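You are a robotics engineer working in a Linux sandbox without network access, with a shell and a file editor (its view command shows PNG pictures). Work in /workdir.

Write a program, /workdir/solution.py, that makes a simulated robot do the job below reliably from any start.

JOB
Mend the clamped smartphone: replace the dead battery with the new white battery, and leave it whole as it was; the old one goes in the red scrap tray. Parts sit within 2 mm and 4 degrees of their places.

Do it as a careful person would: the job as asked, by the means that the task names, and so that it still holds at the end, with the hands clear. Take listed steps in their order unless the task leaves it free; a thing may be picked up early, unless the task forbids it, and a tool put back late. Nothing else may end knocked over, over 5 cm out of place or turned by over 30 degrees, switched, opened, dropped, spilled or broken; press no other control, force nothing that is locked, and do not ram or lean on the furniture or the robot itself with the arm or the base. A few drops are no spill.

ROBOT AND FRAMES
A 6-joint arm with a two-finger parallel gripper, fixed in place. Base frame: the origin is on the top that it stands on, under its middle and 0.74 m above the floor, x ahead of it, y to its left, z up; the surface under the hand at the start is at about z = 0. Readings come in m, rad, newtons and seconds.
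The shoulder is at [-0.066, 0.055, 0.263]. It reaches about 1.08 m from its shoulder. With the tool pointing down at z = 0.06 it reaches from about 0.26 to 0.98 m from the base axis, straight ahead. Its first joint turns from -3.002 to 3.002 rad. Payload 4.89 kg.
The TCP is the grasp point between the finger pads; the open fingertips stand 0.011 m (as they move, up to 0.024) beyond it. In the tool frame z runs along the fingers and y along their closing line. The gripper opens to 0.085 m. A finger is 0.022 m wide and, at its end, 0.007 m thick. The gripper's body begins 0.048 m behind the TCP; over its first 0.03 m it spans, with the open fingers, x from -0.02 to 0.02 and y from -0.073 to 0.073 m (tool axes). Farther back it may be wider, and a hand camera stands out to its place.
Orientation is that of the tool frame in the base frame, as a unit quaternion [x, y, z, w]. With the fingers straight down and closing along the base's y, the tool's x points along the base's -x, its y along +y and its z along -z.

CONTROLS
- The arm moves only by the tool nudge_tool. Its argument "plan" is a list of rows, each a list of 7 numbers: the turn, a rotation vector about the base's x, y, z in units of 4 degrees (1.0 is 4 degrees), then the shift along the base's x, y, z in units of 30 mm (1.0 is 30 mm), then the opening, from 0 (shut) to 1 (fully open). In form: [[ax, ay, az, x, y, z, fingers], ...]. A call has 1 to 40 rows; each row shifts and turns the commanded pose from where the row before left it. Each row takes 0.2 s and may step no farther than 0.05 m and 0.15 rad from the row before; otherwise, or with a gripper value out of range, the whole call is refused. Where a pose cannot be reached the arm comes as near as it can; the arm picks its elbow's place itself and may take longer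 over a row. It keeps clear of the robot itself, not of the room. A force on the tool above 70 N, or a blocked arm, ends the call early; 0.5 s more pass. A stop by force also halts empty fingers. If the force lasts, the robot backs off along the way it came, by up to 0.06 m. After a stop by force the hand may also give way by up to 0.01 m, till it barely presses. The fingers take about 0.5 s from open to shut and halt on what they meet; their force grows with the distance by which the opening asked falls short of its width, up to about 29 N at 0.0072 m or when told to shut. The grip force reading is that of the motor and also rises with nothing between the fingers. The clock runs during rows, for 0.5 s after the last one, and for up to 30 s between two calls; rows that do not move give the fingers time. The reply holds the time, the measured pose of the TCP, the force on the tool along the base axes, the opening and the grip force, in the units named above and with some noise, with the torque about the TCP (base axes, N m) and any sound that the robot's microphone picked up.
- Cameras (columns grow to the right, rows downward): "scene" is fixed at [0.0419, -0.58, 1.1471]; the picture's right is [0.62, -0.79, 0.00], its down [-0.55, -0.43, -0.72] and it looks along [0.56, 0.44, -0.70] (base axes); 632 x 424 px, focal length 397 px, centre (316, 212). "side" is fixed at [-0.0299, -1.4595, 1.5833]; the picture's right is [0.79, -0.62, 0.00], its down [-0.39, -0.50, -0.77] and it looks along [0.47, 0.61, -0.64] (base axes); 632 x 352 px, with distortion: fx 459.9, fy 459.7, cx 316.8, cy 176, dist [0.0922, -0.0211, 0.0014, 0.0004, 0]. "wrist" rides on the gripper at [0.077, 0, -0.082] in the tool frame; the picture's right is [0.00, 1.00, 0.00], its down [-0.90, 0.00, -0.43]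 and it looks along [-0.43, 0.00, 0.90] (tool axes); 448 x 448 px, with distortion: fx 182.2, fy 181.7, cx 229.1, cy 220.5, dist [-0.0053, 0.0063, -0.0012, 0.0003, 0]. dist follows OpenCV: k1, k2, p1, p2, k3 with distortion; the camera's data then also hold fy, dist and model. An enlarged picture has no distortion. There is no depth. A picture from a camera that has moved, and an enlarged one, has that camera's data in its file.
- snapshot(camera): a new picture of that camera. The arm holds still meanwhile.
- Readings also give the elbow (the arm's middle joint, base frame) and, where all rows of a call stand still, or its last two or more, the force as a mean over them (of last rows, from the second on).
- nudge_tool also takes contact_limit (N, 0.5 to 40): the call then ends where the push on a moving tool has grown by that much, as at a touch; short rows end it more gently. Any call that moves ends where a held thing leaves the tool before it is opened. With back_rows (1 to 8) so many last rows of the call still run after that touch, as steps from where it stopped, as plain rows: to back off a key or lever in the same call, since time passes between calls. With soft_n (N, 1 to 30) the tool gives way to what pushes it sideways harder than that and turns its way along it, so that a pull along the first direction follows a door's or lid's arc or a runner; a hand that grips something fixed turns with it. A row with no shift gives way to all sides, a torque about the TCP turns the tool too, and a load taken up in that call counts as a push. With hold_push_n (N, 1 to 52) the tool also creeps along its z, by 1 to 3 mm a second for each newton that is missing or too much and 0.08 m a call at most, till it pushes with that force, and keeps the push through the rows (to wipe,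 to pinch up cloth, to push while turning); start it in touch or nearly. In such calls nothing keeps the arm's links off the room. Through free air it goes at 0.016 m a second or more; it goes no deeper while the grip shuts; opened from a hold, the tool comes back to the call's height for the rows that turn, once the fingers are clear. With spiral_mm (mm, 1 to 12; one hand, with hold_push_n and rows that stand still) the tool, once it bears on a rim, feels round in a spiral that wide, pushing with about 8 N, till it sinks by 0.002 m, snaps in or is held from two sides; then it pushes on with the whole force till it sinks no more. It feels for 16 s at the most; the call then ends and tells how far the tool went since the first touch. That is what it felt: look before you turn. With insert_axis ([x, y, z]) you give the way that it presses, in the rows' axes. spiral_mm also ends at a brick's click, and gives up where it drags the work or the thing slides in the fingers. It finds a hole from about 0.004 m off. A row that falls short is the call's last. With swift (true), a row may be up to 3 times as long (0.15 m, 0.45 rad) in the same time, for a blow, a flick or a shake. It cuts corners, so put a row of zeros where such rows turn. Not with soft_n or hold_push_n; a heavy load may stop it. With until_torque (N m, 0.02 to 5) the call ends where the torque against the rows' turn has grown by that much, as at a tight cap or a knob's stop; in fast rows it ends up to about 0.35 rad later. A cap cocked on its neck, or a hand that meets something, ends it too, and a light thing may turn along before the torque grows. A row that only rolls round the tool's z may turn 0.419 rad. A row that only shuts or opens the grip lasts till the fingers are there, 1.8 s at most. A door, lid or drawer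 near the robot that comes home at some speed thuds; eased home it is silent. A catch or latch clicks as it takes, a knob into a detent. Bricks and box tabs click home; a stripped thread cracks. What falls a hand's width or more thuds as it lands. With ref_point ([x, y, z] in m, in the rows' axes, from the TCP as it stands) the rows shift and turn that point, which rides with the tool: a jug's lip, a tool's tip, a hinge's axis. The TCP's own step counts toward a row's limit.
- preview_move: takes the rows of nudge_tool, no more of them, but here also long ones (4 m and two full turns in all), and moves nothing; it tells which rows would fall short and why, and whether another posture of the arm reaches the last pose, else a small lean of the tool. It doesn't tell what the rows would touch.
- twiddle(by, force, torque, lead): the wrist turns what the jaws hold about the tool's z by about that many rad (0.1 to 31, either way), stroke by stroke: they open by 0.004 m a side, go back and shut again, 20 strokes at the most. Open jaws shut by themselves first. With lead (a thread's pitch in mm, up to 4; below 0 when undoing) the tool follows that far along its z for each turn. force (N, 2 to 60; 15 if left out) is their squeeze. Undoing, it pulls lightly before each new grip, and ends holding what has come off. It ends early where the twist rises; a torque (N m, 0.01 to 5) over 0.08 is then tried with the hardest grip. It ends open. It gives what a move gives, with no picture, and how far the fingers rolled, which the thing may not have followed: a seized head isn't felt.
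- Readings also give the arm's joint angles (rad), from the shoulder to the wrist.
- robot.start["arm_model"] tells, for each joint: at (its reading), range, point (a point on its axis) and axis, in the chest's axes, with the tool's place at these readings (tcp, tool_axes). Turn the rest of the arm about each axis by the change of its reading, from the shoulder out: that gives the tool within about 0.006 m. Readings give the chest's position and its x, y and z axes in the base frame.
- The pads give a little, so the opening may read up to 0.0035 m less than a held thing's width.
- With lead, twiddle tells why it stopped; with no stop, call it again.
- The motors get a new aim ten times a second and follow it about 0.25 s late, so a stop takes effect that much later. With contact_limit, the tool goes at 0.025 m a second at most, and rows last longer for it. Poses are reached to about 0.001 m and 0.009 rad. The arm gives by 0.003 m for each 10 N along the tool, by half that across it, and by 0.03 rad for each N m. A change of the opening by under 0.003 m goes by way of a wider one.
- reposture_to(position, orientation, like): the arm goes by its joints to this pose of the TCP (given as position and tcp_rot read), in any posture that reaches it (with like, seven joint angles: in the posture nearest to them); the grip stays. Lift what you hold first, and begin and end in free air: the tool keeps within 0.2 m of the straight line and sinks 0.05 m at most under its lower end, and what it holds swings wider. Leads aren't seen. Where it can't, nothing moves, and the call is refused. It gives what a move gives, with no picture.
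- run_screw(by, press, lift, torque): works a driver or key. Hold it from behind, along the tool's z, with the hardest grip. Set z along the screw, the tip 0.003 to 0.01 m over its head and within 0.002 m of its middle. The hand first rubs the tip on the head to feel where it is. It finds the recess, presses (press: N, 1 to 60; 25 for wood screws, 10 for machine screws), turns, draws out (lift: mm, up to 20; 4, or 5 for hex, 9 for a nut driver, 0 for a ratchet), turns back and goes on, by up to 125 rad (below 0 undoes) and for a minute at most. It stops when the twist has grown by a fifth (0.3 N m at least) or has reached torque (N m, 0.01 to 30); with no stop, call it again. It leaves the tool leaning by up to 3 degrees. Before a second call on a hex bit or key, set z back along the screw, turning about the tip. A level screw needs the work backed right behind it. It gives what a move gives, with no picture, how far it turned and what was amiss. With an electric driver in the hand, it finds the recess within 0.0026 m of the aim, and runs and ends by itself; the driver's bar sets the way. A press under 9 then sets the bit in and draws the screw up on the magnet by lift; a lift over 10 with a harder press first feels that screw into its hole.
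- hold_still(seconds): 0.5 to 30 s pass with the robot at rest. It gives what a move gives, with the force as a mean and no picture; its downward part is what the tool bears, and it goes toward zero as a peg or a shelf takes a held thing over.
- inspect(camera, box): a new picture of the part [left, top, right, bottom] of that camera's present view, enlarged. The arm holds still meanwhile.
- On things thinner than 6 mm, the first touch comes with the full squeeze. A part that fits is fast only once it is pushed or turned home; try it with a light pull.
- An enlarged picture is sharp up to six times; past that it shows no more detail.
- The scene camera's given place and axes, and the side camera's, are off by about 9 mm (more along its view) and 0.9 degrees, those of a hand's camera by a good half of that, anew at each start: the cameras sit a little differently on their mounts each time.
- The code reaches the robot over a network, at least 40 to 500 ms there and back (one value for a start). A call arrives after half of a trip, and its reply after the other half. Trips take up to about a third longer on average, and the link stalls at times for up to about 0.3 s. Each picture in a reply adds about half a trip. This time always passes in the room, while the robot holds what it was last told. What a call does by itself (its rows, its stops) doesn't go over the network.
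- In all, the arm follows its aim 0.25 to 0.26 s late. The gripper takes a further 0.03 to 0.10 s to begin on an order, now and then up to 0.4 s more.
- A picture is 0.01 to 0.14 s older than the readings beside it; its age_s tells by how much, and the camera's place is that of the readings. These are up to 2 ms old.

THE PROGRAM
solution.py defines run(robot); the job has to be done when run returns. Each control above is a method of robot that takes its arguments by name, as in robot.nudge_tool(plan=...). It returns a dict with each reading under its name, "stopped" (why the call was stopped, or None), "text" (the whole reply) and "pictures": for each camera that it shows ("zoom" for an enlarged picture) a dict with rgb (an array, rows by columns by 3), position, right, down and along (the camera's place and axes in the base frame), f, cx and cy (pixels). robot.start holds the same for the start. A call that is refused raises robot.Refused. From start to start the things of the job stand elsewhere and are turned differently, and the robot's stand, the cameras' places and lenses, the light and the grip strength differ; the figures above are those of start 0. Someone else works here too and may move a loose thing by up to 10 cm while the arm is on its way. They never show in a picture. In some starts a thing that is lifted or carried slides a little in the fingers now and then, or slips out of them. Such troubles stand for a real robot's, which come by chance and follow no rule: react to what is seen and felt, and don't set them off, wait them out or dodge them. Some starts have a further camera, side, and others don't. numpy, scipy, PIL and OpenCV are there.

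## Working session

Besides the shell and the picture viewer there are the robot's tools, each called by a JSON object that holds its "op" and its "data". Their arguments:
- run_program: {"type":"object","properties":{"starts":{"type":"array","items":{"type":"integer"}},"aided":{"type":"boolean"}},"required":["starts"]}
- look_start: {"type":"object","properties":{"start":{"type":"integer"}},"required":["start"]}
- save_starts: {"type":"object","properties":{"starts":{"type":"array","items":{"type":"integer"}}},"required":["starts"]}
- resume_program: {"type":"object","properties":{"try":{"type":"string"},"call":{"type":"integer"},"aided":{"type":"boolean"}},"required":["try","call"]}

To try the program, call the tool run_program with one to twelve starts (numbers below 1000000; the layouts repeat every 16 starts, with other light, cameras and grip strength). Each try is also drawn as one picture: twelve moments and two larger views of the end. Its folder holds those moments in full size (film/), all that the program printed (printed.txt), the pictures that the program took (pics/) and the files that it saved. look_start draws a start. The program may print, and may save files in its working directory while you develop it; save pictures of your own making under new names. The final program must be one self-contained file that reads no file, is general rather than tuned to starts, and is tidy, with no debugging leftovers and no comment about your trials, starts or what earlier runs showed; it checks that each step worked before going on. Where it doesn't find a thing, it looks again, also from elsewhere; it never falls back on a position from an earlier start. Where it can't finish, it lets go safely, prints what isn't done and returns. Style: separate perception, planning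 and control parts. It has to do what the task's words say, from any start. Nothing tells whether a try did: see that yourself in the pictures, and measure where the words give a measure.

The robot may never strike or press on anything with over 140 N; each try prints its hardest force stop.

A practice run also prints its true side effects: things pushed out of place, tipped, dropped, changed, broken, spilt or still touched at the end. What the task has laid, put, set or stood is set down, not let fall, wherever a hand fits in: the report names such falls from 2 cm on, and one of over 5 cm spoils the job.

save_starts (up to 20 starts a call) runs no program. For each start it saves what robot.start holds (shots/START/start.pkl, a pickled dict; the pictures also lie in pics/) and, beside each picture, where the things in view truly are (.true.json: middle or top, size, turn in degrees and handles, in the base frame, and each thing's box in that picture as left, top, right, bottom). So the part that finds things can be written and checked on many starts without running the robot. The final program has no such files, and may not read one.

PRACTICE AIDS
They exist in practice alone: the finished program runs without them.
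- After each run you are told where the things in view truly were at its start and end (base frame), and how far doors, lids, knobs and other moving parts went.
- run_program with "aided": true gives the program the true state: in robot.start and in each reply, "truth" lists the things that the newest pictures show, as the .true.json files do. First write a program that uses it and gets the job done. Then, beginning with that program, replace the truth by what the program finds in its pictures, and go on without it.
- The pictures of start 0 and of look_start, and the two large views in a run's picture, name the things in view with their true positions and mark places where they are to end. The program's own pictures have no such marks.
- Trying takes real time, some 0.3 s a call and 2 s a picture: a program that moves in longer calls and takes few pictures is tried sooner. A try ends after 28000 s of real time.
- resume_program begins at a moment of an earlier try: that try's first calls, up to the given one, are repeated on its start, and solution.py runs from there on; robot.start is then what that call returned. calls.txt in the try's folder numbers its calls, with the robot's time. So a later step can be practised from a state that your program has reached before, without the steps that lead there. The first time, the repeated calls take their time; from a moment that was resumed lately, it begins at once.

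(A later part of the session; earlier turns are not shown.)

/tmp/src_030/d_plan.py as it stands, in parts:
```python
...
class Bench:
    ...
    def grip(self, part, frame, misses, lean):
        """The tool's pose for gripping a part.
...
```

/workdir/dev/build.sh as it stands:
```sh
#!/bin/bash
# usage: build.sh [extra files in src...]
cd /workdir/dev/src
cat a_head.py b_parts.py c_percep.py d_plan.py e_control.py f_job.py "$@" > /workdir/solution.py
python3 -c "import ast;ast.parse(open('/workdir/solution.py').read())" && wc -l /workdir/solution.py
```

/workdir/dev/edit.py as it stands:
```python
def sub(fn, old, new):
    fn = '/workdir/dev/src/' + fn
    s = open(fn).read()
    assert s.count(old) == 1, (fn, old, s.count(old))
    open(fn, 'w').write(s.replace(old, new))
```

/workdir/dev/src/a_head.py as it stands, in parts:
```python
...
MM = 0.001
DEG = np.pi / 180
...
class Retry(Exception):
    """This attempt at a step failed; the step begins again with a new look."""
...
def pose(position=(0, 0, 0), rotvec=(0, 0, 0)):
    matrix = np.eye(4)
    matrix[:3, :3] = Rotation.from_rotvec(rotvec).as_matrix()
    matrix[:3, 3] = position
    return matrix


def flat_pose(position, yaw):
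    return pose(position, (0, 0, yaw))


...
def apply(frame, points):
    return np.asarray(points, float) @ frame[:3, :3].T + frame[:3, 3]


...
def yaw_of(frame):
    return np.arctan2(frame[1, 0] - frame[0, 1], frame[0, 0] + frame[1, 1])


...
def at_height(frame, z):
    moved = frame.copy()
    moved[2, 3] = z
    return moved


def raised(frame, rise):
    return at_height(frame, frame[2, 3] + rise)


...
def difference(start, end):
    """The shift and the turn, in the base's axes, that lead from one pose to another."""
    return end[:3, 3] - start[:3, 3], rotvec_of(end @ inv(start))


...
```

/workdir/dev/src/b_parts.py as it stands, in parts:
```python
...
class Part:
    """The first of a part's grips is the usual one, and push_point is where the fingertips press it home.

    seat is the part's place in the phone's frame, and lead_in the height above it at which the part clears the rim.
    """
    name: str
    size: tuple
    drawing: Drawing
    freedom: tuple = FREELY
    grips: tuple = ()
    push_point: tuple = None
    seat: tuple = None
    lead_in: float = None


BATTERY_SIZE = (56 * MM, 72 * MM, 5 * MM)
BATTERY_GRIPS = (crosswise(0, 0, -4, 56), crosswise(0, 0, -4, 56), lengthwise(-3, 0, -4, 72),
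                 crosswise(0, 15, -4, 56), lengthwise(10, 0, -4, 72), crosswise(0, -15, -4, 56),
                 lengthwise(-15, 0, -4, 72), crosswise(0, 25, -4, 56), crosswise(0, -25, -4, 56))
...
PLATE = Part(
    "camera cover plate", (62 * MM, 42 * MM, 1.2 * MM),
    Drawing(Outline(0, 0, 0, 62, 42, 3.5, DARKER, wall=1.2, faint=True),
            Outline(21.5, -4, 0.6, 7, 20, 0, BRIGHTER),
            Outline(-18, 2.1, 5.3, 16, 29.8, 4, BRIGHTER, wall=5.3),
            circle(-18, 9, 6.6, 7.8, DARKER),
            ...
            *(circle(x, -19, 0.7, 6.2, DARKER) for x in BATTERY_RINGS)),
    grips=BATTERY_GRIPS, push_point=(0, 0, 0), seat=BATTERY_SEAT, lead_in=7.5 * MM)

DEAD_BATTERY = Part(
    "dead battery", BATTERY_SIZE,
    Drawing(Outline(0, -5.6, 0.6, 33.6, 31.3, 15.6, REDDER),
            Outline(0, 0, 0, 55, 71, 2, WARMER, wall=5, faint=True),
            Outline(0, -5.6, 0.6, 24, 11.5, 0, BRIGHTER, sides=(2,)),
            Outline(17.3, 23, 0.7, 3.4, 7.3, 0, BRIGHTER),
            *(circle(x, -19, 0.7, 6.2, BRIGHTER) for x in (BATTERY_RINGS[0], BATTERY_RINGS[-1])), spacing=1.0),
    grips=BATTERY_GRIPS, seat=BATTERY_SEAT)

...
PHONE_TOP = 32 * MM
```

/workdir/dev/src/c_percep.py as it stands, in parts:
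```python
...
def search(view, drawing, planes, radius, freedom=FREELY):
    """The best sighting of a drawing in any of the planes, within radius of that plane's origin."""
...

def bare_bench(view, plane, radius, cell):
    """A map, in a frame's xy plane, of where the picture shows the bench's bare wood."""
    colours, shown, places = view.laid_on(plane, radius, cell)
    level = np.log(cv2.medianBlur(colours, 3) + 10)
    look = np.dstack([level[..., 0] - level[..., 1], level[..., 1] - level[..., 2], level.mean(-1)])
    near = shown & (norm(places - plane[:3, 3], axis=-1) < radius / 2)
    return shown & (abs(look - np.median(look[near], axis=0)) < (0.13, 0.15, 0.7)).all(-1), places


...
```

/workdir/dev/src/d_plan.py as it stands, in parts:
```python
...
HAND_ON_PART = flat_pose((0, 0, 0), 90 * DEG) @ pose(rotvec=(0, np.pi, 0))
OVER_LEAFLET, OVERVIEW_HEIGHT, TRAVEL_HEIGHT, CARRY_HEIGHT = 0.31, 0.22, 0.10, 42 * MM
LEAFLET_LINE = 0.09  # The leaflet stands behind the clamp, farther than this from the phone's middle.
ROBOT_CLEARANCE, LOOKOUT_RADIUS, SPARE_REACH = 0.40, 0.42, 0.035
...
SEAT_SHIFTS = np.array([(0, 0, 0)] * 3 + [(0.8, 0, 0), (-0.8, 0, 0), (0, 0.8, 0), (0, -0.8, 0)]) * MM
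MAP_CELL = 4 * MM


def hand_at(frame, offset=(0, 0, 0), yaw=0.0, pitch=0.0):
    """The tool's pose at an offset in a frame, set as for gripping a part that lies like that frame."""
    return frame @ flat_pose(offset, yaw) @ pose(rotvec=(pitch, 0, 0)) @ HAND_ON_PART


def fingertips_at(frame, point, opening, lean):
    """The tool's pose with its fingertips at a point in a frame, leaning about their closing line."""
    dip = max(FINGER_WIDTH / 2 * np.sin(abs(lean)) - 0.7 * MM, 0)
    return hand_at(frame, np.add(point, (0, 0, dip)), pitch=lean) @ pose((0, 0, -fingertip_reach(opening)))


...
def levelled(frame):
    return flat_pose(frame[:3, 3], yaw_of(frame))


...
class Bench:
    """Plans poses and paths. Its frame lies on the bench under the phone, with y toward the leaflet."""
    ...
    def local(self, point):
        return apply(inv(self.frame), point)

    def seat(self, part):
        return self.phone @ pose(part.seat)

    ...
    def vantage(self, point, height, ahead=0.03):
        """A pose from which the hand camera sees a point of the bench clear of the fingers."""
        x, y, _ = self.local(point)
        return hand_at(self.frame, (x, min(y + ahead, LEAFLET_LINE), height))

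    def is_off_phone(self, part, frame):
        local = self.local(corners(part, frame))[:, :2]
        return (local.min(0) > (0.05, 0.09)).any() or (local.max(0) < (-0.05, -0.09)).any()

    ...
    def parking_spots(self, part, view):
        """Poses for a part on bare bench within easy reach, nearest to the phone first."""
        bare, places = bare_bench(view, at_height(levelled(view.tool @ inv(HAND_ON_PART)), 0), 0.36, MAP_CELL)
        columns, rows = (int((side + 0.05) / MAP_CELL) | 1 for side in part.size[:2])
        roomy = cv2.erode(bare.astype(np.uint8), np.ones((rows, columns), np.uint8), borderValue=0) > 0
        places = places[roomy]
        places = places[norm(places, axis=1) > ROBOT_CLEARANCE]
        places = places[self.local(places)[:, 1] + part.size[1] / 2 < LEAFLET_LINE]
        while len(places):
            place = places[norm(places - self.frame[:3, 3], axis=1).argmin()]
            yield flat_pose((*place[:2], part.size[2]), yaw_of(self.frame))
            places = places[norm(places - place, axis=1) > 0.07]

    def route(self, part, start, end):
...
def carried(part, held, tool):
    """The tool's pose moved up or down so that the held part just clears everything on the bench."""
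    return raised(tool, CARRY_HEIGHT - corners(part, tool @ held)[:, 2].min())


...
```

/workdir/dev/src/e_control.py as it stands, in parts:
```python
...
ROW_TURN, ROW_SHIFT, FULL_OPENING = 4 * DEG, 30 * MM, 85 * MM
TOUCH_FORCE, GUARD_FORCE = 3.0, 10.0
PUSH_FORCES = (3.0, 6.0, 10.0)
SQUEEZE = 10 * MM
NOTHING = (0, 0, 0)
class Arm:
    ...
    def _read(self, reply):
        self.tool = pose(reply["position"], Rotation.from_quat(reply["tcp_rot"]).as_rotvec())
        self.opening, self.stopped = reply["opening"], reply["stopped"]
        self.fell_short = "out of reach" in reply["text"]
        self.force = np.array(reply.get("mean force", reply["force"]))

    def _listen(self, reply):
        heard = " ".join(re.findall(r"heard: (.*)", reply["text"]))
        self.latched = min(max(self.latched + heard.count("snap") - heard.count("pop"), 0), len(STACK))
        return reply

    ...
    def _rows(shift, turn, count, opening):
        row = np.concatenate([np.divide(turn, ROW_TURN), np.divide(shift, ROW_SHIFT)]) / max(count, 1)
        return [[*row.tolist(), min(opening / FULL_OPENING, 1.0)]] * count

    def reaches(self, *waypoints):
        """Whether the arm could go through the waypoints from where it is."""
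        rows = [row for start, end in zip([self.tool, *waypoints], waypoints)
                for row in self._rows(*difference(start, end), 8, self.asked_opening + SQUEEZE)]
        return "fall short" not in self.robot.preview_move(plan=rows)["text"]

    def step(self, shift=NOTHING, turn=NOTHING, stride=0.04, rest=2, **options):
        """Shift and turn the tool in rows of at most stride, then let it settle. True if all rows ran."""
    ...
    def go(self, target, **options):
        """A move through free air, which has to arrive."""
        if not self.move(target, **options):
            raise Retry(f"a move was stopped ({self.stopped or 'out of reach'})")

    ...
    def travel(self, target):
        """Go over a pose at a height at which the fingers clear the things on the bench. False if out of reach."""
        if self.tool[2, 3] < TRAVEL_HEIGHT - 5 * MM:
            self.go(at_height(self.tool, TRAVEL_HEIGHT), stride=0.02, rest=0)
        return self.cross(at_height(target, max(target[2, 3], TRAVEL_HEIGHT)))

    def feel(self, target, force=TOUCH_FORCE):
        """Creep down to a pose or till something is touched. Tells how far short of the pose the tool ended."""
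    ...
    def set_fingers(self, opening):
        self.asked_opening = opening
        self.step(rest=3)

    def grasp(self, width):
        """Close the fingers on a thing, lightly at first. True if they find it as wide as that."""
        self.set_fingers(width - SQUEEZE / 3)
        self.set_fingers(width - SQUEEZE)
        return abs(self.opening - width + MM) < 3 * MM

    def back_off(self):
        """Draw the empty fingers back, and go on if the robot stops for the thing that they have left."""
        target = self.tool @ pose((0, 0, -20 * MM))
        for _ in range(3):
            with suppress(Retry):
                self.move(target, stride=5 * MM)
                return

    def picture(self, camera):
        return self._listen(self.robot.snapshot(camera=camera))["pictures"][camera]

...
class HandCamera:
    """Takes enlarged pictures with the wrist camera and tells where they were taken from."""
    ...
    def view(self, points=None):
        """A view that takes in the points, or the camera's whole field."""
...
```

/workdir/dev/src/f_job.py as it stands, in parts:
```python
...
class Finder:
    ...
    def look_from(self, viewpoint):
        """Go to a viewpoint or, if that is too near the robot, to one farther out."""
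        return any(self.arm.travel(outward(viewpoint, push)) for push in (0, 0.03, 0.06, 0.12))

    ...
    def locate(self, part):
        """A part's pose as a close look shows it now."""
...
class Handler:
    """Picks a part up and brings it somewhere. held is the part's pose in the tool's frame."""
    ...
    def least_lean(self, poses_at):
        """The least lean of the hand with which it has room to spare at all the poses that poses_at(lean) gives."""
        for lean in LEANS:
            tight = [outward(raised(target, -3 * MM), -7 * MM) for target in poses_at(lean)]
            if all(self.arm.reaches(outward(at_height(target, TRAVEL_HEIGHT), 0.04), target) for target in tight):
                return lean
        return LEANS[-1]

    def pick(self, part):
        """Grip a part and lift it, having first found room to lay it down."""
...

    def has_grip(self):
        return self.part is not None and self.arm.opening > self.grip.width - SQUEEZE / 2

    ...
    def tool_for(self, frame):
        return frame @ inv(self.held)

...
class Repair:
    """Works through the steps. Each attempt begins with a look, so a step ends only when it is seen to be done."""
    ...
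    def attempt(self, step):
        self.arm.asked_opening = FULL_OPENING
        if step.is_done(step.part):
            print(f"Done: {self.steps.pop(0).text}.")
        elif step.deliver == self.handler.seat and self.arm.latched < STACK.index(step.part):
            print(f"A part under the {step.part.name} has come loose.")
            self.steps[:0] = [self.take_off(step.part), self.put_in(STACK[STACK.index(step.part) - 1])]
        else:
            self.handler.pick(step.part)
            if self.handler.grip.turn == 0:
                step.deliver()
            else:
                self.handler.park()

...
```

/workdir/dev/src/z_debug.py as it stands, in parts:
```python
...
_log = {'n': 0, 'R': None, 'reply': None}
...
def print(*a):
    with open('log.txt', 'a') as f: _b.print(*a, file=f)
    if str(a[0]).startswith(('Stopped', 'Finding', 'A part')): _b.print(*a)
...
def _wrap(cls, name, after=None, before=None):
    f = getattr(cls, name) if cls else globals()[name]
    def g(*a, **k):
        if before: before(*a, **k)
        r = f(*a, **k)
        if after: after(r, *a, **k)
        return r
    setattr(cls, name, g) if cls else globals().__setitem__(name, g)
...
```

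View /tmp/m.png

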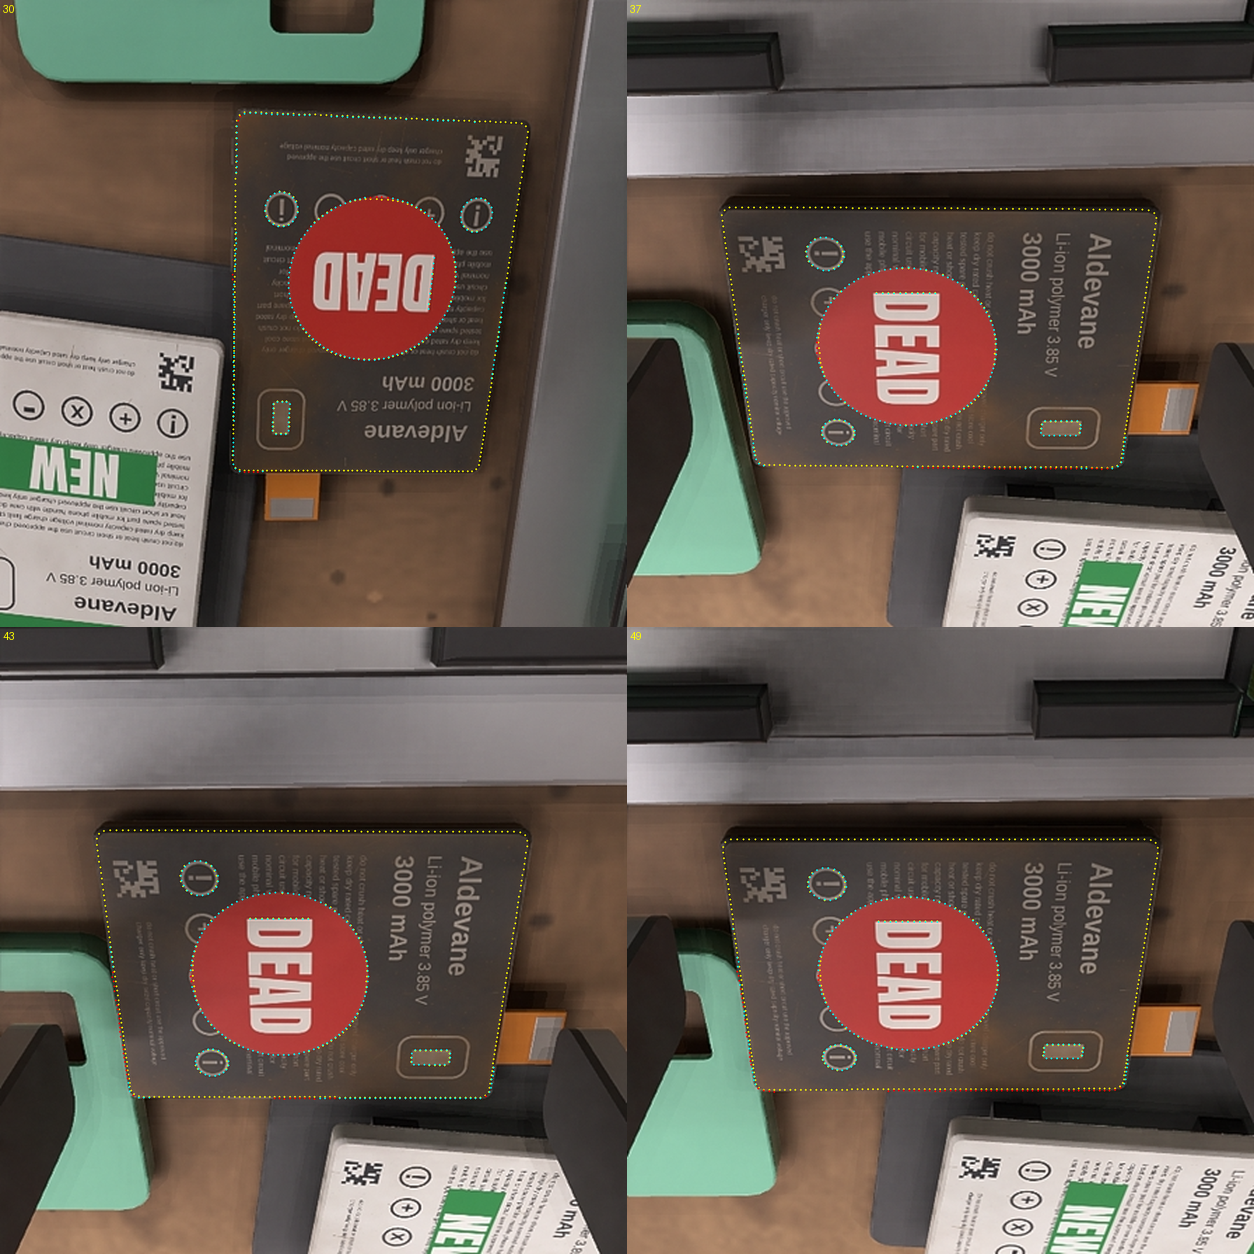

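```bash
cd /workdir; grep calib runs/052_start203/log.txt; sed -n 130,140p runs/052_start203/calls.txt; cd dev/src; cat > x7.py <<'EOF'


def run(robot):
    robot.start.setdefault('pictures', {})
    if 'wrist' not in robot.start['pictures']:
        robot.start['pictures']['wrist'] = robot.snapshot(camera='wrist')['pictures']['wrist']
    R = Repair(robot); f, arm = R.finder, R.arm
    f.bench = Bench(flat_pose(np.array(PHONE) * MM, YAW * DEG))
    f.camera.mount = f.camera.mount @ pose(np.array(MOUNT[:3]) * MM, np.array(MOUNT[3:]) * DEG)
    f.places = {DEAD_BATTERY: f.bench.frame @ flat_pose((0.0902, -0.0095, 0.007), -0.03)}
    _log['verbose'] = True
    for push, way in ((3, (0, 0.03, 0)), (6, (0, 0.03, 0))):
        frame = f.locate(DEAD_BATTERY)
        arm.asked_opening = 4 * MM
        touch = fingertips_at(f.bench.frame, f.bench.local(frame[:3, 3]), 4 * MM, 0)
        arm.travel(touch)
        arm.go(raised(touch, 14 * MM), stride=5 * MM, rest=3)
        arm.feel(raised(touch, -4 * MM))
        try:
            arm.step(f.bench.frame[:3, :3] @ way, stride=3 * MM, hold_push_n=push, contact_limit=10)
        except robot.Refused as e:
            print('REFUSED', e)
            arm.step(f.bench.frame[:3, :3] @ way, stride=3 * MM, hold_push_n=push)
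        print(_log['reply']['text'])
        arm.back_off()
        arm.asked_opening = FULL_OPENING
        f.places[DEAD_BATTERY] = pose(f.bench.frame[:3, :3] @ way) @ frame
    f.locate(DEAD_BATTERY)
EOF
python3 - <<'EOF'
import re
log=open('/workdir/runs/052_start203/log.txt').read()
m=re.search(r'mount \[(.*?)\] \[(.*?)\] phone \[(.*?)\] (\S+)',log)
s=f"\nMOUNT={[float(x) for x in (m[1]+' '+m[2]).split()]}\nPHONE={[float(x) for x in m[3].split()]}\nYAW={m[4]}\n"
open('/workdir/dev/src/x_state.py','w').write(s); print(s)
EOF
cd ..; ./build.sh z_debug.py x_state.py x7.py
```

```text
  calib 7 mount [-0.81  3.45  6.14] [-0.02 -0.08 -0.44] phone [404.17 229.98  32.  ] -0.03 misfit 0.056 
130 147.2 s preview_move
131 149.6 s nudge_tool
132 149.7 s inspect
133 149.9 s preview_move
134 152.3 s nudge_tool
135 152.4 s inspect
136 153.4 s preview_move
137 155.4 s nudge_tool
138 155.5 s inspect
139 155.7 s preview_move
140 155.8 s preview_move

MOUNT=[-0.81, 3.45, 6.14, -0.02, -0.08, -0.44]
PHONE=[404.17, 229.98, 32.0]
YAW=-0.03

1340 /workdir/solution.py
```

{"op": "resume_program", "data": {"try": "052_start203", "call": 135}}

```text
start 203: the program ran to its end; ended at 187 s after 24 calls; force stops 0; side effects: none; picture: runs/053_start203/film.png
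truly, at the start (base frame, m): white battery middle [0.556, 0.263, 0.017], turned -7.0 degrees; camera cover plate middle [0.404, 0.278, 0.032], turned 0.0 degrees; green back cover middle [0.404, 0.23, 0.036], turned 0.0 degrees; red scrap tray top [0.723, 0.231, 0.003], turned -7.0 degrees; battery rest middle [0.556, 0.257, 0.007], turned -7.0 degrees; red scrap tray middle [0.723, 0.231, 0.012], turned -7.0 degrees; leaflet middle [0.459, 0.497, 0.133], turned -4.0 degrees
truly, at the end (base frame, m): white battery middle [0.557, 0.264, 0.017], turned -7.0 degrees; camera cover plate middle [0.288, 0.278, 0.004], turned 0.0 degrees; green back cover middle [0.523, 0.105, 0.011], turned 0.0 degrees; dead battery middle [0.498, 0.261, 0.005], turned -6.0 degrees; red scrap tray top [0.723, 0.231, 0.003], turned -7.0 degrees; battery rest middle [0.556, 0.257, 0.007], turned -8.0 degrees; leaflet middle [0.459, 0.497, 0.133], turned -4.0 degrees; red scrap tray middle [0.723, 0.231, 0.012], turned -7.0 degrees; steel tweezers middle [0.824, 0.505, 0.002], turned 20.0 degrees
```

```bash
cd /workdir; cut -c1-260 runs/053_start203/log.txt
```

```text
  locate dead battery t=150.7 call=0 cpu=1
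      [152.4] [90.62 18.77 99.4 ] yaw 0.19 tilt [-0.    0.16] F [-0.54  0.   -0.22] T [0.0, -0.05, -0.01] o 0.0853   
    sight dead battery: v1 q 0.99 [ 92.79 -10.85   6.93] yaw -3.25 tilt [-4.95 -0.48] 
      [154.2] [ 92.34 -10.63 100.1 ] yaw -0.29 tilt [0.   0.16] F [-0.29 -0.56  0.05] T [-0.01, -0.01, -0.02] o 0.0031   
      [157.8] [ 91.34 -11.43  46.6 ] yaw -0.05 tilt [-0.16  0.  ] F [ 0.08 -0.05 -0.02] T [-0.03, 0.0, 0.01] o 0.0031   
      [161.7] [ 92.54 -11.83  32.2 ] yaw -0.05 tilt [-0.16  0.  ] F [-0.3 -0.7  0.5] T [0.04, -0.02, -0.01] o 0.0027  stopped in row 17: the force on the tool changed by as much  
    feel short 5.2 lateral [0.98 0.25] F [-0.3 -0.7  0.5]
      [164.7] [92.92 18.37 32.2 ] yaw -0.13 tilt [0. 0.] F [ 0.53 -1.62  3.16] T [-0.09, -0.03, 0.01] o 0.0033   
time_s: 164.7
position: [0.4971, 0.2483, 0.0322]
tcp_rot: [-0.706, 0.708, 0.0, 0.0]
force: [0.5, -1.5, 3.0]
mean force: [0.53, -1.62, 3.16]
ft_torque: [-0.09, -0.03, 0.01]
opening: 0.0033
finger_force: 0.1
joint angles: [0.246, 0.536, 0.0, 2.164, 2.702, 1.571, -1.321]
elbow: [0.2686, 0.0601, 0.6272]
joints allow a turn about the tool's z of: [4.363, -1.745]
chest position: [-0.0, -0.0001, 0.263]
chest axes: [[1.0, 0.0, 0.0001], [0.0, 1.0, 0.0], [-0.0001, 0.0, 1.0]]
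      [166.5] [93.12 18.57 51.1 ] yaw -0.13 tilt [-0.   -0.16] F [0.05 0.03 0.2 ] T [-0.01, 0.02, 0.02] o 0.0033   
  locate dead battery t=166.5 call=9 cpu=1
      [167.7] [ 92.02  19.27 100.8 ] yaw -0.13 tilt [-0.08 -0.24] F [-0.1 -0.4  0.3] T [-0.03, 0.02, -0.05] o 0.0851   
      [169.2] [93.4  49.67 99.2 ] yaw -0.13 tilt [0.32 0.16] F [-0.04  0.47 -0.07] T [0.05, 0.02, -0.01] o 0.0851   
    search v2 dead battery n3 r0.02: q 0.99 [93.06  2.44  7.11] yaw -4.96 tilt [-5.13  0.14]
    sight dead battery: v3 q 0.99 [93.06  2.44  7.11] yaw -4.96 tilt [-5.13  0.14] 
      [171.8] [ 92.33   1.87 100.3 ] yaw 0.43 tilt [-0.08 -0.24] F [-0.05 -0.48 -0.12] T [0.02, 0.02, 0.01] o 0.0038   
      [175.4] [94.63  0.67 45.8 ] yaw -0.46 tilt [-0.24  0.08] F [ 0.07 -0.05 -0.14] T [-0.04, -0.04, 0.0] o 0.0038   
      [179.2] [92.53  2.47 32.1 ] yaw 0.03 tilt [-0.24  0.08] F [0.2 0.6 0. ] T [0.05, -0.01, -0.03] o 0.0038  stopped in row 16: the force on the tool changed by as much  
    feel short 4.9 lateral [-0.03  0.53] F [0.2 0.6 0. ]
      [182.4] [93.41 32.07 32.  ] yaw -0.13 tilt [-0.24  0.41] F [-0.87 -3.29  5.55] T [0.0, 0.03, -0.02] o 0.0038  stopped in row 12: the force on the tool changed by as much  
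time_s: 182.4
position: [0.4976, 0.262, 0.032]
tcp_rot: [-0.706, 0.708, -0.004, -0.001]
force: [0.4, 0.2, -0.4]
mean force: [-0.87, -3.29, 5.55]
ft_torque: [0.0, 0.03, -0.02]
opening: 0.0038
finger_force: 0.0
joint angles: [0.278, 0.546, 0.0, 2.142, 2.69, 1.58, -1.29]
elbow: [0.2693, 0.0663, 0.6249]
joints allow a turn about the tool's z of: [4.363, -1.745]
chest position: [-0.0, -0.0001, 0.263]
chest axes: [[1.0, 0.0, 0.0], [0.0, 1.0, 0.0], [0.0, 0.0, 1.0]]
stopped in row 12: the force on the tool changed by as much as was asked; the commanded pose now lies on the row's line, as far along as the tool got
      [184.4] [92.71 31.77 51.6 ] yaw -0.13 tilt [-0.24  0.41] F [-0.39  0.45  0.15] T [0.0, -0.02, 0.01] o 0.0038   
  locate dead battery t=184.4 call=19 cpu=1
      [185.7] [ 92.81  30.77 101.  ] yaw -0.13 tilt [-0.24  0.41] F [-0.5 -0.8 -0.1] T [-0.03, -0.05, -0.02] o 0.0848   
      [187.2] [ 94.1   62.37 100.3 ] yaw -0.13 tilt [ 0.16 -0.  ] F [-0.06  0.43 -0.23] T [0.0, -0.01, 0.03] o 0.0848   
    search v4 dead battery n3 r0.02: q 0.98 [93.82 24.6   6.98] yaw -6.22 tilt [-4.52  0.2 ]
    sight dead battery: v5 q 0.98 [93.82 24.6   6.98] yaw -6.22 tilt [-4.52  0.2 ] 
```

```bash
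cd /workdir/dev; python3 - <<'EOF'
from edit import sub
sub('d_plan.py', '''        """Poses for a part on bare bench within easy reach, nearest to the phone first."""
        bare, places = bare_bench(view, at_height(levelled(view.tool @ inv(HAND_ON_PART)), 0), 0.36, MAP_CELL)
        columns, rows = (int((side + 0.05) / MAP_CELL) | 1 for side in part.size[:2])
        roomy = cv2.erode(bare.astype(np.uint8), np.ones((rows, columns), np.uint8), borderValue=0) > 0
        places = places[roomy]
        places = places[norm(places, axis=1) > ROBOT_CLEARANCE]
        places = places[self.local(places)[:, 1] + part.size[1] / 2 < LEAFLET_LINE]
        while len(places):
            place = places[norm(places - self.frame[:3, 3], axis=1).argmin()]
            yield flat_pose((*place[:2], part.size[2]), yaw_of(self.frame))
            places = places[norm(places - place, axis=1) > 0.07]
''', '''        """Poses for a part on bare bench within easy reach: roomy ones first, and of these the nearest."""
        bare, places = bare_bench(view, MAP_CELL)
        allowed = norm(places, axis=-1) > ROBOT_CLEARANCE
        allowed &= self.local(places)[..., 1] + part.size[1] / 2 < LEAFLET_LINE
        for margin in PARKING_MARGINS:
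            columns, rows = (int((side + 2 * margin) / MAP_CELL) | 1 for side in part.size[:2])
            roomy = cv2.erode(bare.astype(np.uint8), np.ones((rows, columns), np.uint8), borderValue=0) > 0
            while len(free := places[roomy & allowed]):
                place = free[norm(free - self.frame[:3, 3], axis=1).argmin()]
                yield flat_pose((*place[:2], part.size[2]), yaw_of(self.frame))
                allowed &= norm(places - place, axis=-1) > 0.06

    def way_out(self, part, frame, view):
        """The level shift of a part that leads over the most bare bench and not toward the leaflet's foot."""
        bare, places = bare_bench(view, MAP_CELL)

        def footprint(shift):
            local = apply(inv(levelled(frame)), places - shift)[..., :2]
            return (abs(local) < np.array(part.size[:2]) / 2 + 4 * MM).all(-1)

        shifts = [SLIDE * flat_pose((0, 0, 0), yaw_of(frame) + way)[:3, 0] for way in np.arange(0, 360, 30) * DEG]
        shifts = [shift for shift in shifts if shift @ self.frame[:3, 1] < MM
                  or self.local(frame[:3, 3] + shift)[1] < LEAFLET_LINE - 20 * MM]
        return max(shifts, key=lambda shift: np.mean(bare[footprint(shift) & ~footprint(0)]))
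''')
sub('d_plan.py', 'MAP_CELL = 4 * MM\n', 'MAP_CELL, PARKING_MARGINS, SLIDE = 4 * MM, (55 * MM, 25 * MM), 50 * MM\n')
sub('c_percep.py', '''def bare_bench(view, plane, radius, cell):
    """A map, in a frame's xy plane, of where the picture shows the bench's bare wood."""
''', '''def bare_bench(view, cell, radius=0.36):
    """A map, square to the hand, of where its camera shows the bench's bare wood, and the places of the cells."""
    plane = flat_pose((*view.tool[:2, 3], 0), np.arctan2(*view.tool[1::-1, 1]))
''')
sub('f_job.py', '''    def has_grip(self):''', '''    def is_hemmed_in(self, part):
        """Whether a part that lies low has withstood several grips since it was last slid."""
        return self.misses % 5 == 3 and self.finder.places[part][2, 3] < PHONE_TOP - 8 * MM

    def slide_out(self, part):
        """Slide a part toward bare bench with the fingertips on its top."""
        arm, finder, bench = self.arm, self.finder, self.finder.bench
        frame = finder.places[part]
        self.misses += 1
        finder.look_from(bench.vantage(frame[:3, 3], OVERVIEW_HEIGHT, ahead=0))
        shift = bench.way_out(part, frame, finder.camera.view())
        rear = frame[:3, :3].T @ shift / SLIDE * -12 * MM
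        touch = self.hover(bench.frame, bench.local(apply(frame, np.add(part.push_point, (*rear[:2], 0)))))
        arm.feel(raised(touch, -5 * MM))
        arm.step(shift, stride=3 * MM, rest=0, hold_push_n=SLIDING_FORCE, contact_limit=2 * SLIDING_FORCE)
        arm.back_off()

    def hover(self, frame, point):
        """Bring the shut fingers over a point in a frame. Tells the tool's pose at which they would touch it."""
        self.arm.asked_opening = 4 * MM
        touch_at = partial(fingertips_at, frame, point, self.arm.asked_opening)
        touch = touch_at(self.least_lean(lambda lean: [touch_at(lean)]))
        if norm((touch - self.arm.tool)[:2, 3]) > 0.04 or self.arm.tool[2, 3] > TRAVEL_HEIGHT:
            self.arm.travel(touch)
        self.arm.go(raised(touch, 14 * MM), stride=5 * MM, rest=3)
        return touch

    def has_grip(self):''')
sub('f_job.py', '''        arm.asked_opening = 4 * MM
        touch_at = partial(fingertips_at, bench.seat(part), part.push_point, arm.asked_opening)
        touch = touch_at(self.least_lean(lambda lean: [touch_at(lean)]))
        arm.go(raised(touch, 14 * MM), stride=5 * MM, rest=3)
''', '''        touch = self.hover(bench.seat(part), part.push_point)
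''')
sub('f_job.py', '''        else:
            self.handler.pick(step.part)
''', '''        elif self.handler.is_hemmed_in(step.part):
            self.handler.slide_out(step.part)
        else:
            self.handler.pick(step.part)
''')
sub('e_control.py', 'TOUCH_FORCE, GUARD_FORCE = 3.0, 10.0', 'TOUCH_FORCE, SLIDING_FORCE, GUARD_FORCE = 3.0, 8.0, 10.0')
sub('b_parts.py', "    push_point: tuple = None\n", "    push_point: tuple = (0, 0, 0)\n")
sub('b_parts.py', "grips=BATTERY_GRIPS, push_point=(0, 0, 0), seat", "grips=BATTERY_GRIPS, seat")
EOF
python3 - <<'EOF'
import sys; sys.path.insert(0,'/workdir/dev')
from sv import *
for yaw in (0, 30, -90, 170):
    t = hand_at(flat_pose((0.3,0.1,0), yaw*DEG), (0,0,0.2))
    print(yaw, yaw_of(t @ inv(HAND_ON_PART))/DEG, np.arctan2(*t[1::-1, 1])/DEG)
EOF
```

```text
0 0.0 180.0
30 29.999999999999996 -150.00000000000003
-90 -89.99999999999999 90.0
170 170.0 -10.000000000000007
```

```bash
cd /workdir/dev; python3 - <<'EOF'
from edit import sub
sub('c_percep.py', '''def bare_bench(view, cell, radius=0.36):
    """A map, square to the hand, of where its camera shows the bench's bare wood, and the places of the cells."""
    plane = flat_pose((*view.tool[:2, 3], 0), np.arctan2(*view.tool[1::-1, 1]))
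''', '''def bare_bench(view, yaw, cell, radius=0.36):
    """A map, turned by yaw, of where the hand camera shows the bench's bare wood, and the places of its cells."""
    plane = flat_pose((*view.tool[:2, 3], 0), yaw)
''')
s = open('src/d_plan.py').read().replace('bare_bench(view, MAP_CELL)', 'bare_bench(view, yaw_of(self.frame), MAP_CELL)'); open('src/d_plan.py', 'w').write(s)
sub('f_job.py', '''        if norm((touch - self.arm.tool)[:2, 3]) > 0.04 or self.arm.tool[2, 3] > TRAVEL_HEIGHT:
            self.arm.travel(touch)
''', '')
sub('f_job.py', '''        rear = frame[:3, :3].T @ shift / SLIDE * -12 * MM
        touch = self.hover(bench.frame, bench.local(apply(frame, np.add(part.push_point, (*rear[:2], 0)))))
        arm.feel(raised(touch, -5 * MM))
''', '''        rear = -shift @ frame[:3, :3] * (0.25, 0.25, 0)
        point = apply(frame, part.push_point + rear)
        finder.look_from(bench.vantage(point, TRAVEL_HEIGHT, ahead=0))
        arm.feel(raised(self.hover(bench.frame, bench.local(point)), -5 * MM))
''')
EOF
cat > src/x8.py <<'EOF'


def _prep(self):
    f = self.finder
    f.bench = Bench(flat_pose(np.array(PHONE) * MM, YAW * DEG))
    f.camera.mount = f.camera.mount @ pose(np.array(MOUNT[:3]) * MM, np.array(MOUNT[3:]) * DEG)
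    f.places = {DEAD_BATTERY: f.bench.frame @ flat_pose((0.0902, -0.0095, 0.007), -0.03)}
    self.steps = self.steps[2:]
    self.arm.latched = 0
Repair.prepare = _prep
_init = HandCamera.__init__
def _hc(self, arm):
    arm.robot.start.setdefault('pictures', {})
    if 'wrist' not in arm.robot.start['pictures']:
        arm.robot.start['pictures']['wrist'] = arm.picture('wrist')
    _init(self, arm)
HandCamera.__init__ = _hc
EOF
cat >> src/z_debug.py <<'EOF'

_wrap(Bench, 'way_out', lambda r, b, *a: print('    way out', b.frame[:3, :3].T @ r * 1000))
EOF
./build.sh z_debug.py x_state.py x8.py
```

```text
1370 /workdir/solution.py
```

{"op": "resume_program", "data": {"try": "052_start203", "call": 135}}

```text
start 203: the program ran to its end; ended at 651 s after 415 calls; force stops 1, the hardest at 70 N; side effects: none; picture: runs/054_start203/film.png
truly, at the start (base frame, m): white battery middle [0.556, 0.263, 0.017], turned -7.0 degrees; camera cover plate middle [0.404, 0.278, 0.032], turned 0.0 degrees; green back cover middle [0.404, 0.23, 0.036], turned 0.0 degrees; red scrap tray top [0.723, 0.231, 0.003], turned -7.0 degrees; battery rest middle [0.556, 0.257, 0.007], turned -7.0 degrees; red scrap tray middle [0.723, 0.231, 0.012], turned -7.0 degrees; leaflet middle [0.459, 0.497, 0.133], turned -4.0 degrees
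truly, at the end (base frame, m): white battery middle [0.404, 0.225, 0.028], turned 0.0 degrees; camera cover plate middle [0.404, 0.278, 0.032], turned 0.0 degrees; green back cover middle [0.404, 0.23, 0.036], turned 0.0 degrees; dead battery middle [0.725, 0.23, 0.007], turned -7.0 degrees; red scrap tray top [0.723, 0.231, 0.003], turned -7.0 degrees; battery rest middle [0.556, 0.258, 0.007], turned -8.0 degrees; red scrap tray middle [0.723, 0.231, 0.012], turned -7.0 degrees; leaflet middle [0.459, 0.497, 0.133], turned -4.0 degrees
```

```bash
cd /workdir; grep -E "sight dead|way out|Trouble|Done|grip|stopped in|spots" runs/054_start203/log.txt | cut -c1-170 | head -48
```

```text
    sight dead battery: v3 q 0.98 [ 92.47 -10.86   6.78] yaw -3.26 tilt [-4.89 -0.47] 
    grip [ 0.  0. -4.] 0 misses 0
    spots [array([ 242., -164.]), array([  -2., -160.]), array([ 298., -136.])]
    sight dead battery: v4 q 0.99 [ 92.61 -10.85   7.11] yaw -3.27 tilt [-5.37  0.39] 
      [173.0] [ 91.04 -11.53  32.7 ] yaw -3.54 tilt [-5.41  0.41] F [-0.2  0.1  0.7] T [0.0, -0.06, 0.01] o 0.0661  stopped in row 7: the force on the tool changed by as 
Trouble with the dead battery: the fingers met something on the way down.
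    sight dead battery: v6 q 0.98 [ 92.43 -10.88   7.18] yaw -3.22 tilt [-4.92 -0.29] 
    grip [ 0.  0. -4.] 0 misses 1
    spots [array([ 243., -163.]), array([  -1., -159.]), array([ 299., -139.])]
    sight dead battery: v7 q 0.99 [ 92.41 -11.06   7.33] yaw -3.26 tilt [-5.4   0.43] 
      [194.9] [ 90.34 -11.23  32.6 ] yaw -3.22 tilt [-5.42  0.23] F [-0.8 -0.5 -0.1] T [0.0, -0.02, 0.02] o 0.0667  stopped in row 7: the force on the tool changed by as 
Trouble with the dead battery: the fingers met something on the way down.
    sight dead battery: v9 q 0.98 [ 92.65 -10.84   6.94] yaw -3.23 tilt [-4.97 -0.37] 
    grip [-3.  0. -4.] -90 misses 2
    spots [array([ 241., -164.]), array([   1., -160.]), array([ 297., -136.])]
    sight dead battery: v10 q 0.98 [ 91.31 -11.69   6.99] yaw -3.09 tilt [-5.36  0.11] 
      [227.2] [ 88.34 -11.83  26.2 ] yaw -93.30 tilt [-5.04 -0.2 ] F [-3.69 -1.48 19.04] T [-0.02, -0.02, -0.01] o 0.0624  stopped in row 3: the force on the tool passed 
Trouble with the dead battery: the fingers did not close on it.
    sight dead battery: v13 q 0.98 [95.41 -7.02  7.02] yaw -3.94 tilt [-5.44 -0.04] 
    way out [ 3.44 49.88  0.  ]
      [251.5] [ 93.94 -18.73  32.4 ] yaw -0.13 tilt [-0.24 -0.08] F [0.  0.3 0.7] T [-0.01, 0.02, 0.03] o 0.0039  stopped in row 15: the force on the tool changed by as m
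    sight dead battery: NONE
    sight dead battery: v17 q 0.99 [97.31 37.48  6.86] yaw -4.04 tilt [-4.55 -0.  ] 
    grip [10.  0. -4.] -90 misses 4
    spots [array([ 242., -163.]), array([   2., -159.]), array([ 298., -139.])]
    sight dead battery: v18 q 0.98 [96.3  36.68  6.9 ] yaw -3.87 tilt [-5.21  0.44] 
Trouble with the dead battery: the fingers did not close on it.
    sight dead battery: v21 q 0.98 [98.91 42.14  6.93] yaw -3.46 tilt [-4.66  0.24] 
    grip [  0. -15.  -4.] 0 misses 5
    spots [array([ 243., -162.]), array([  -1., -162.]), array([ 299., -138.])]
    sight dead battery: v22 q 0.99 [98.93 42.04  7.06] yaw -3.50 tilt [-4.85  0.81] 
      [325.5] [96.32 28.67 33.3 ] yaw -3.46 tilt [-4.75  1.03] F [-0.1  0.5  0.8] T [0.04, 0.01, -0.03] o 0.0662  stopped in row 6: the force on the tool changed by as mu
Trouble with the dead battery: the fingers met something on the way down.
    sight dead battery: v24 q 0.98 [99.03 41.82  6.75] yaw -3.46 tilt [-4.6   0.11] 
    grip [-15.   0.  -4.] -90 misses 6
    spots [array([ 244., -165.]), array([   0., -165.]), array([ 300., -137.])]
    sight dead battery: v25 q 0.98 [97.95 41.3   6.87] yaw -3.33 tilt [-5.07  0.53] 
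    sight dead battery: v26 q 0.97 [98.1  40.59 49.47] yaw -3.29 tilt [-5.4   0.52] 
    sight dead battery: v27 q 0.98 [ 242.86 -165.63   45.95] yaw 0.41 tilt [0.31 0.06] 
      [372.8] [ 230.52 -163.46   16.7 ] yaw -90.43 tilt [-0.   -0.34] F [-0.9  0.2  0.9] T [-0.05, -0.03, 0.0] o 0.0718  stopped in row 33: the force on the tool changed 
    sight dead battery: v29 q 0.98 [ 246.15 -163.9     4.32] yaw -0.24 tilt [-0.09 -0.37] 
    grip [ 0.  0. -4.] 0 misses 0
    spots [array([  -1., -165.]), array([ 327., -137.])]
    sight dead battery: v30 q 0.99 [ 246.05 -163.69    4.69] yaw -0.24 tilt [-0.13  0.1 ] 
    sight dead battery: v31 q 0.98 [ 246.73 -163.94   47.54] yaw -0.61 tilt [-0.16  0.13] 
    sight dead battery: v32 q 0.99 [318.08  -3.27  46.73] yaw -7.41 tilt [ 0.15 -0.07] 
      [424.4] [319.43  -6.21  24.5 ] yaw -7.26 tilt [-0.31  0.18] F [ 0.  -0.4  0.9] T [-0.02, 0.04, -0.01] o 0.0551  stopped in row 30: the force on the tool changed by 
    sight dead battery: v35 q 0.98 [320.73  -5.99   8.45] yaw -7.37 tilt [ 0.01 -0.52] 
```

```bash
cd /workdir; grep -B4 -A1 "passed its" runs/054_start203/log.txt | cut -c1-200; grep -A6 "misses 4" runs/054_start203/log.txt | cut -c1-200; python3 - <<'EOF'
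import glob,re,numpy as np
rows=[]
for f in glob.glob('/workdir/runs/0[45]*/log.txt'):
    L=open(f).read().split('\n')
    idx=[i for i,l in enumerate(L) if l.startswith('    fingers')]
    for a,b in zip(idx,idx[1:]):
        m=re.match(r'\s+fingers (\d+) -> (\S+) ff (\S+) F \[(.*?)\]',L[a]); n=re.match(r'\s+fingers (\d+) -> (\S+) ff (\S+) F \[(.*?)\]',L[b])
        if m and n and 6<=int(m[1])-int(n[1])<=7 and b-a<=2:
            ok=not any('Trouble' in x for x in L[b+1:b+3])
            rows.append((int(m[1]),float(m[4].split()[2]),float(n[4].split()[2]),ok,f.split('/')[3]))
print(len(rows))
for r in sorted(rows,key=lambda r:-r[1])[:28]: print(r)
EOF
```

```text
    spots [array([ 241., -164.]), array([   1., -160.]), array([ 297., -136.])]
    sight dead battery: v10 q 0.98 [ 91.31 -11.69   6.99] yaw -3.09 tilt [-5.36  0.11] 
    feel short 0.3 lateral [-0.73  0.21] F [0.   0.22 1.74]
    fingers 69 -> 69.9 ff 5.0 F [-0.57 -1.09 10.5 ] z 22.6
      [227.2] [ 88.34 -11.83  26.2 ] yaw -93.30 tilt [-5.04 -0.2 ] F [-3.69 -1.48 19.04] T [-0.02, -0.02, -0.01] o 0.0624  stopped in row 3: the force on the tool passed its limit at  
    fingers 62 -> 62.4 ff 0.1 F [-3.69 -1.48 19.04] z 26.2
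    grip [10.  0. -4.] -90 misses 4
    spots [array([ 242., -163.]), array([   2., -159.]), array([ 298., -139.])]
    sight dead battery: v18 q 0.98 [96.3  36.68  6.9 ] yaw -3.87 tilt [-5.21  0.44] 
    feel short 0.0 lateral [0.19 0.46] F [-0.11  0.15  0.17]
    fingers 69 -> 69.8 ff 4.0 F [-0.7  -0.91  6.36] z 23.2
    fingers 62 -> 64.3 ff 14.5 F [-2.44 -4.73 13.14] z 25.6
Trouble with the dead battery: the fingers did not close on it.
447
(69, 11.72, 18.72, False, '052_start203')
(69, 10.5, 19.04, False, '054_start203')
(69, 9.57, 17.09, False, '052_start203')
(69, 8.27, 14.29, False, '052_start203')
(69, 6.36, 13.14, False, '054_start203')
(69, 4.55, 6.08, True, '047_start120')
(53, 3.93, 10.46, False, '048_start165')
(13, 3.3, 4.31, True, '045_start101')
(13, 2.95, 3.13, True, '052_start254')
(13, 2.69, 4.51, True, '051_start207')
(29, 2.62, 3.5, True, '047_start58')
(53, 2.12, 2.45, True, '045_start94')
(13, 2.1, 1.22, True, '047_start126')
(53, 1.88, 4.04, True, '047_start133')
(13, 1.79, 0.5, True, '047_start65')
(29, 1.75, 1.16, True, '051_start213')
(29, 1.73, 0.81, True, '048_start64')
(53, 1.7, 1.27, True, '045_start52')
(29, 1.67, 1.53, True, '051_start222')
(13, 1.65, 2.62, True, '048_start181')
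(53, 1.63, 0.78, True, '047_start126')
(53, 1.61, 1.61, True, '048_start158')
(29, 1.59, 1.05, True, '048_start174')
(53, 1.51, 2.57, True, '045_start51')
(53, 1.43, 2.58, True, '045_start52')
(29, 1.4, 0.14, True, '041_start78')
(29, 1.29, -0.08, True, '041_start69')
(29, 1.27, 0.93, True, '052_start245')
```

```bash
cd /workdir; cat runs/0[345]*/log.txt | grep -E "^Trouble" | sort | uniq -c | sort -rn | head -20; cd dev; python3 - <<'EOF'
from edit import sub
sub('e_control.py', '''        self.set_fingers(width - SQUEEZE / 3)
''', '''        self.set_fingers(width - SQUEEZE / 3)
        if self.force[2] > 2 * TOUCH_FORCE:
            return False
''')
sub('e_control.py', '''"""Close the fingers on a thing, lightly at first. True if they find it as wide as that."""''', '''"""Close the fingers on a thing, lightly at first. True if they bear on nothing and find it as wide as that."""''')
EOF
cat > src/x9.py <<'EOF'


# stress test: let parts fall on the way
_carry = Handler.carry
_drop = {}
def _c(self, frame):
    if 'rng' not in _drop:
        _drop['rng'] = np.random.default_rng(int(abs(sum(self.arm.robot.start['position'])) * 1e5))
    rng, part, arm = _drop['rng'], self.part, self.arm
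    target = carried(part, self.held, self.tool_for(frame))
    shift, turn = difference(arm.tool, target)
    key = (part.name, self.finder.bench.is_off_phone(part, frame))
    if key not in _drop and self.grip.turn == 0 and norm(shift) > 0.08:
        _drop[key] = True
        if rng.random() < (0.9 if part.size == BATTERY_SIZE else 0.45 if part is PLATE else 0.3) and arm.reaches(target):
            length = norm(shift)
            d = rng.uniform(0.02, min(length, 0.22)) if rng.random() < 0.3 else rng.uniform(0.02, min(length, 0.14))
            if not key[1] and rng.random() < 0.6: d = length - d + 0.01
            n = max(int(d / 0.02), 1)
            rows = arm._rows(shift * d / length, turn * d / length, n, arm.asked_opening)
            arm.asked_opening = self.grip.width + 6 * MM
            rows[-1] = rows[-1][:6] + [arm.asked_opening / FULL_OPENING]
            rows += arm._rows(shift / length * 0.02, NOTHING, 1, arm.asked_opening) + arm._rows(NOTHING, NOTHING, 2, arm.asked_opening)
            arm._read(arm._listen(arm.robot.nudge_tool(plan=rows)))
            self.part, self.finder.places[part] = None, arm.tool @ self.held
            raise Retry(f"FORCED DROP at {np.round(self.finder.bench.local(arm.tool[:3, 3])[:2] * 1000)}")
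    return _carry(self, frame)
Handler.carry = _c
EOF
./build.sh z_debug.py x9.py
```

```text
     19 Trouble with the dead battery: the fingers met something on the way down.
     16 Trouble with the camera cover plate: a move was stopped (out of reach).
     13 Trouble with the dead battery: it slipped out of the fingers.
     10 Trouble with the camera cover plate: it slipped out of the fingers.
     10 Trouble with the camera cover plate: it is no longer where it was.
      9 Trouble with the new battery: it slipped out of the fingers.
      8 Trouble with the camera cover plate: it lies out of reach.
      7 Trouble with the dead battery: the fingers did not close on it.
      7 Trouble with the back cover: it is no longer where it was.
      2 Trouble with the camera cover plate: the fingers met something on the way down.
      1 Trouble with the new battery: it is no longer where it was.
      1 Trouble with the new battery: a move was stopped (out of reach).
      1 Trouble with the camera cover plate: it did not sink into its seat.
      1 Trouble with the back cover: it does not go into its seat.
1379 /workdir/solution.py
```

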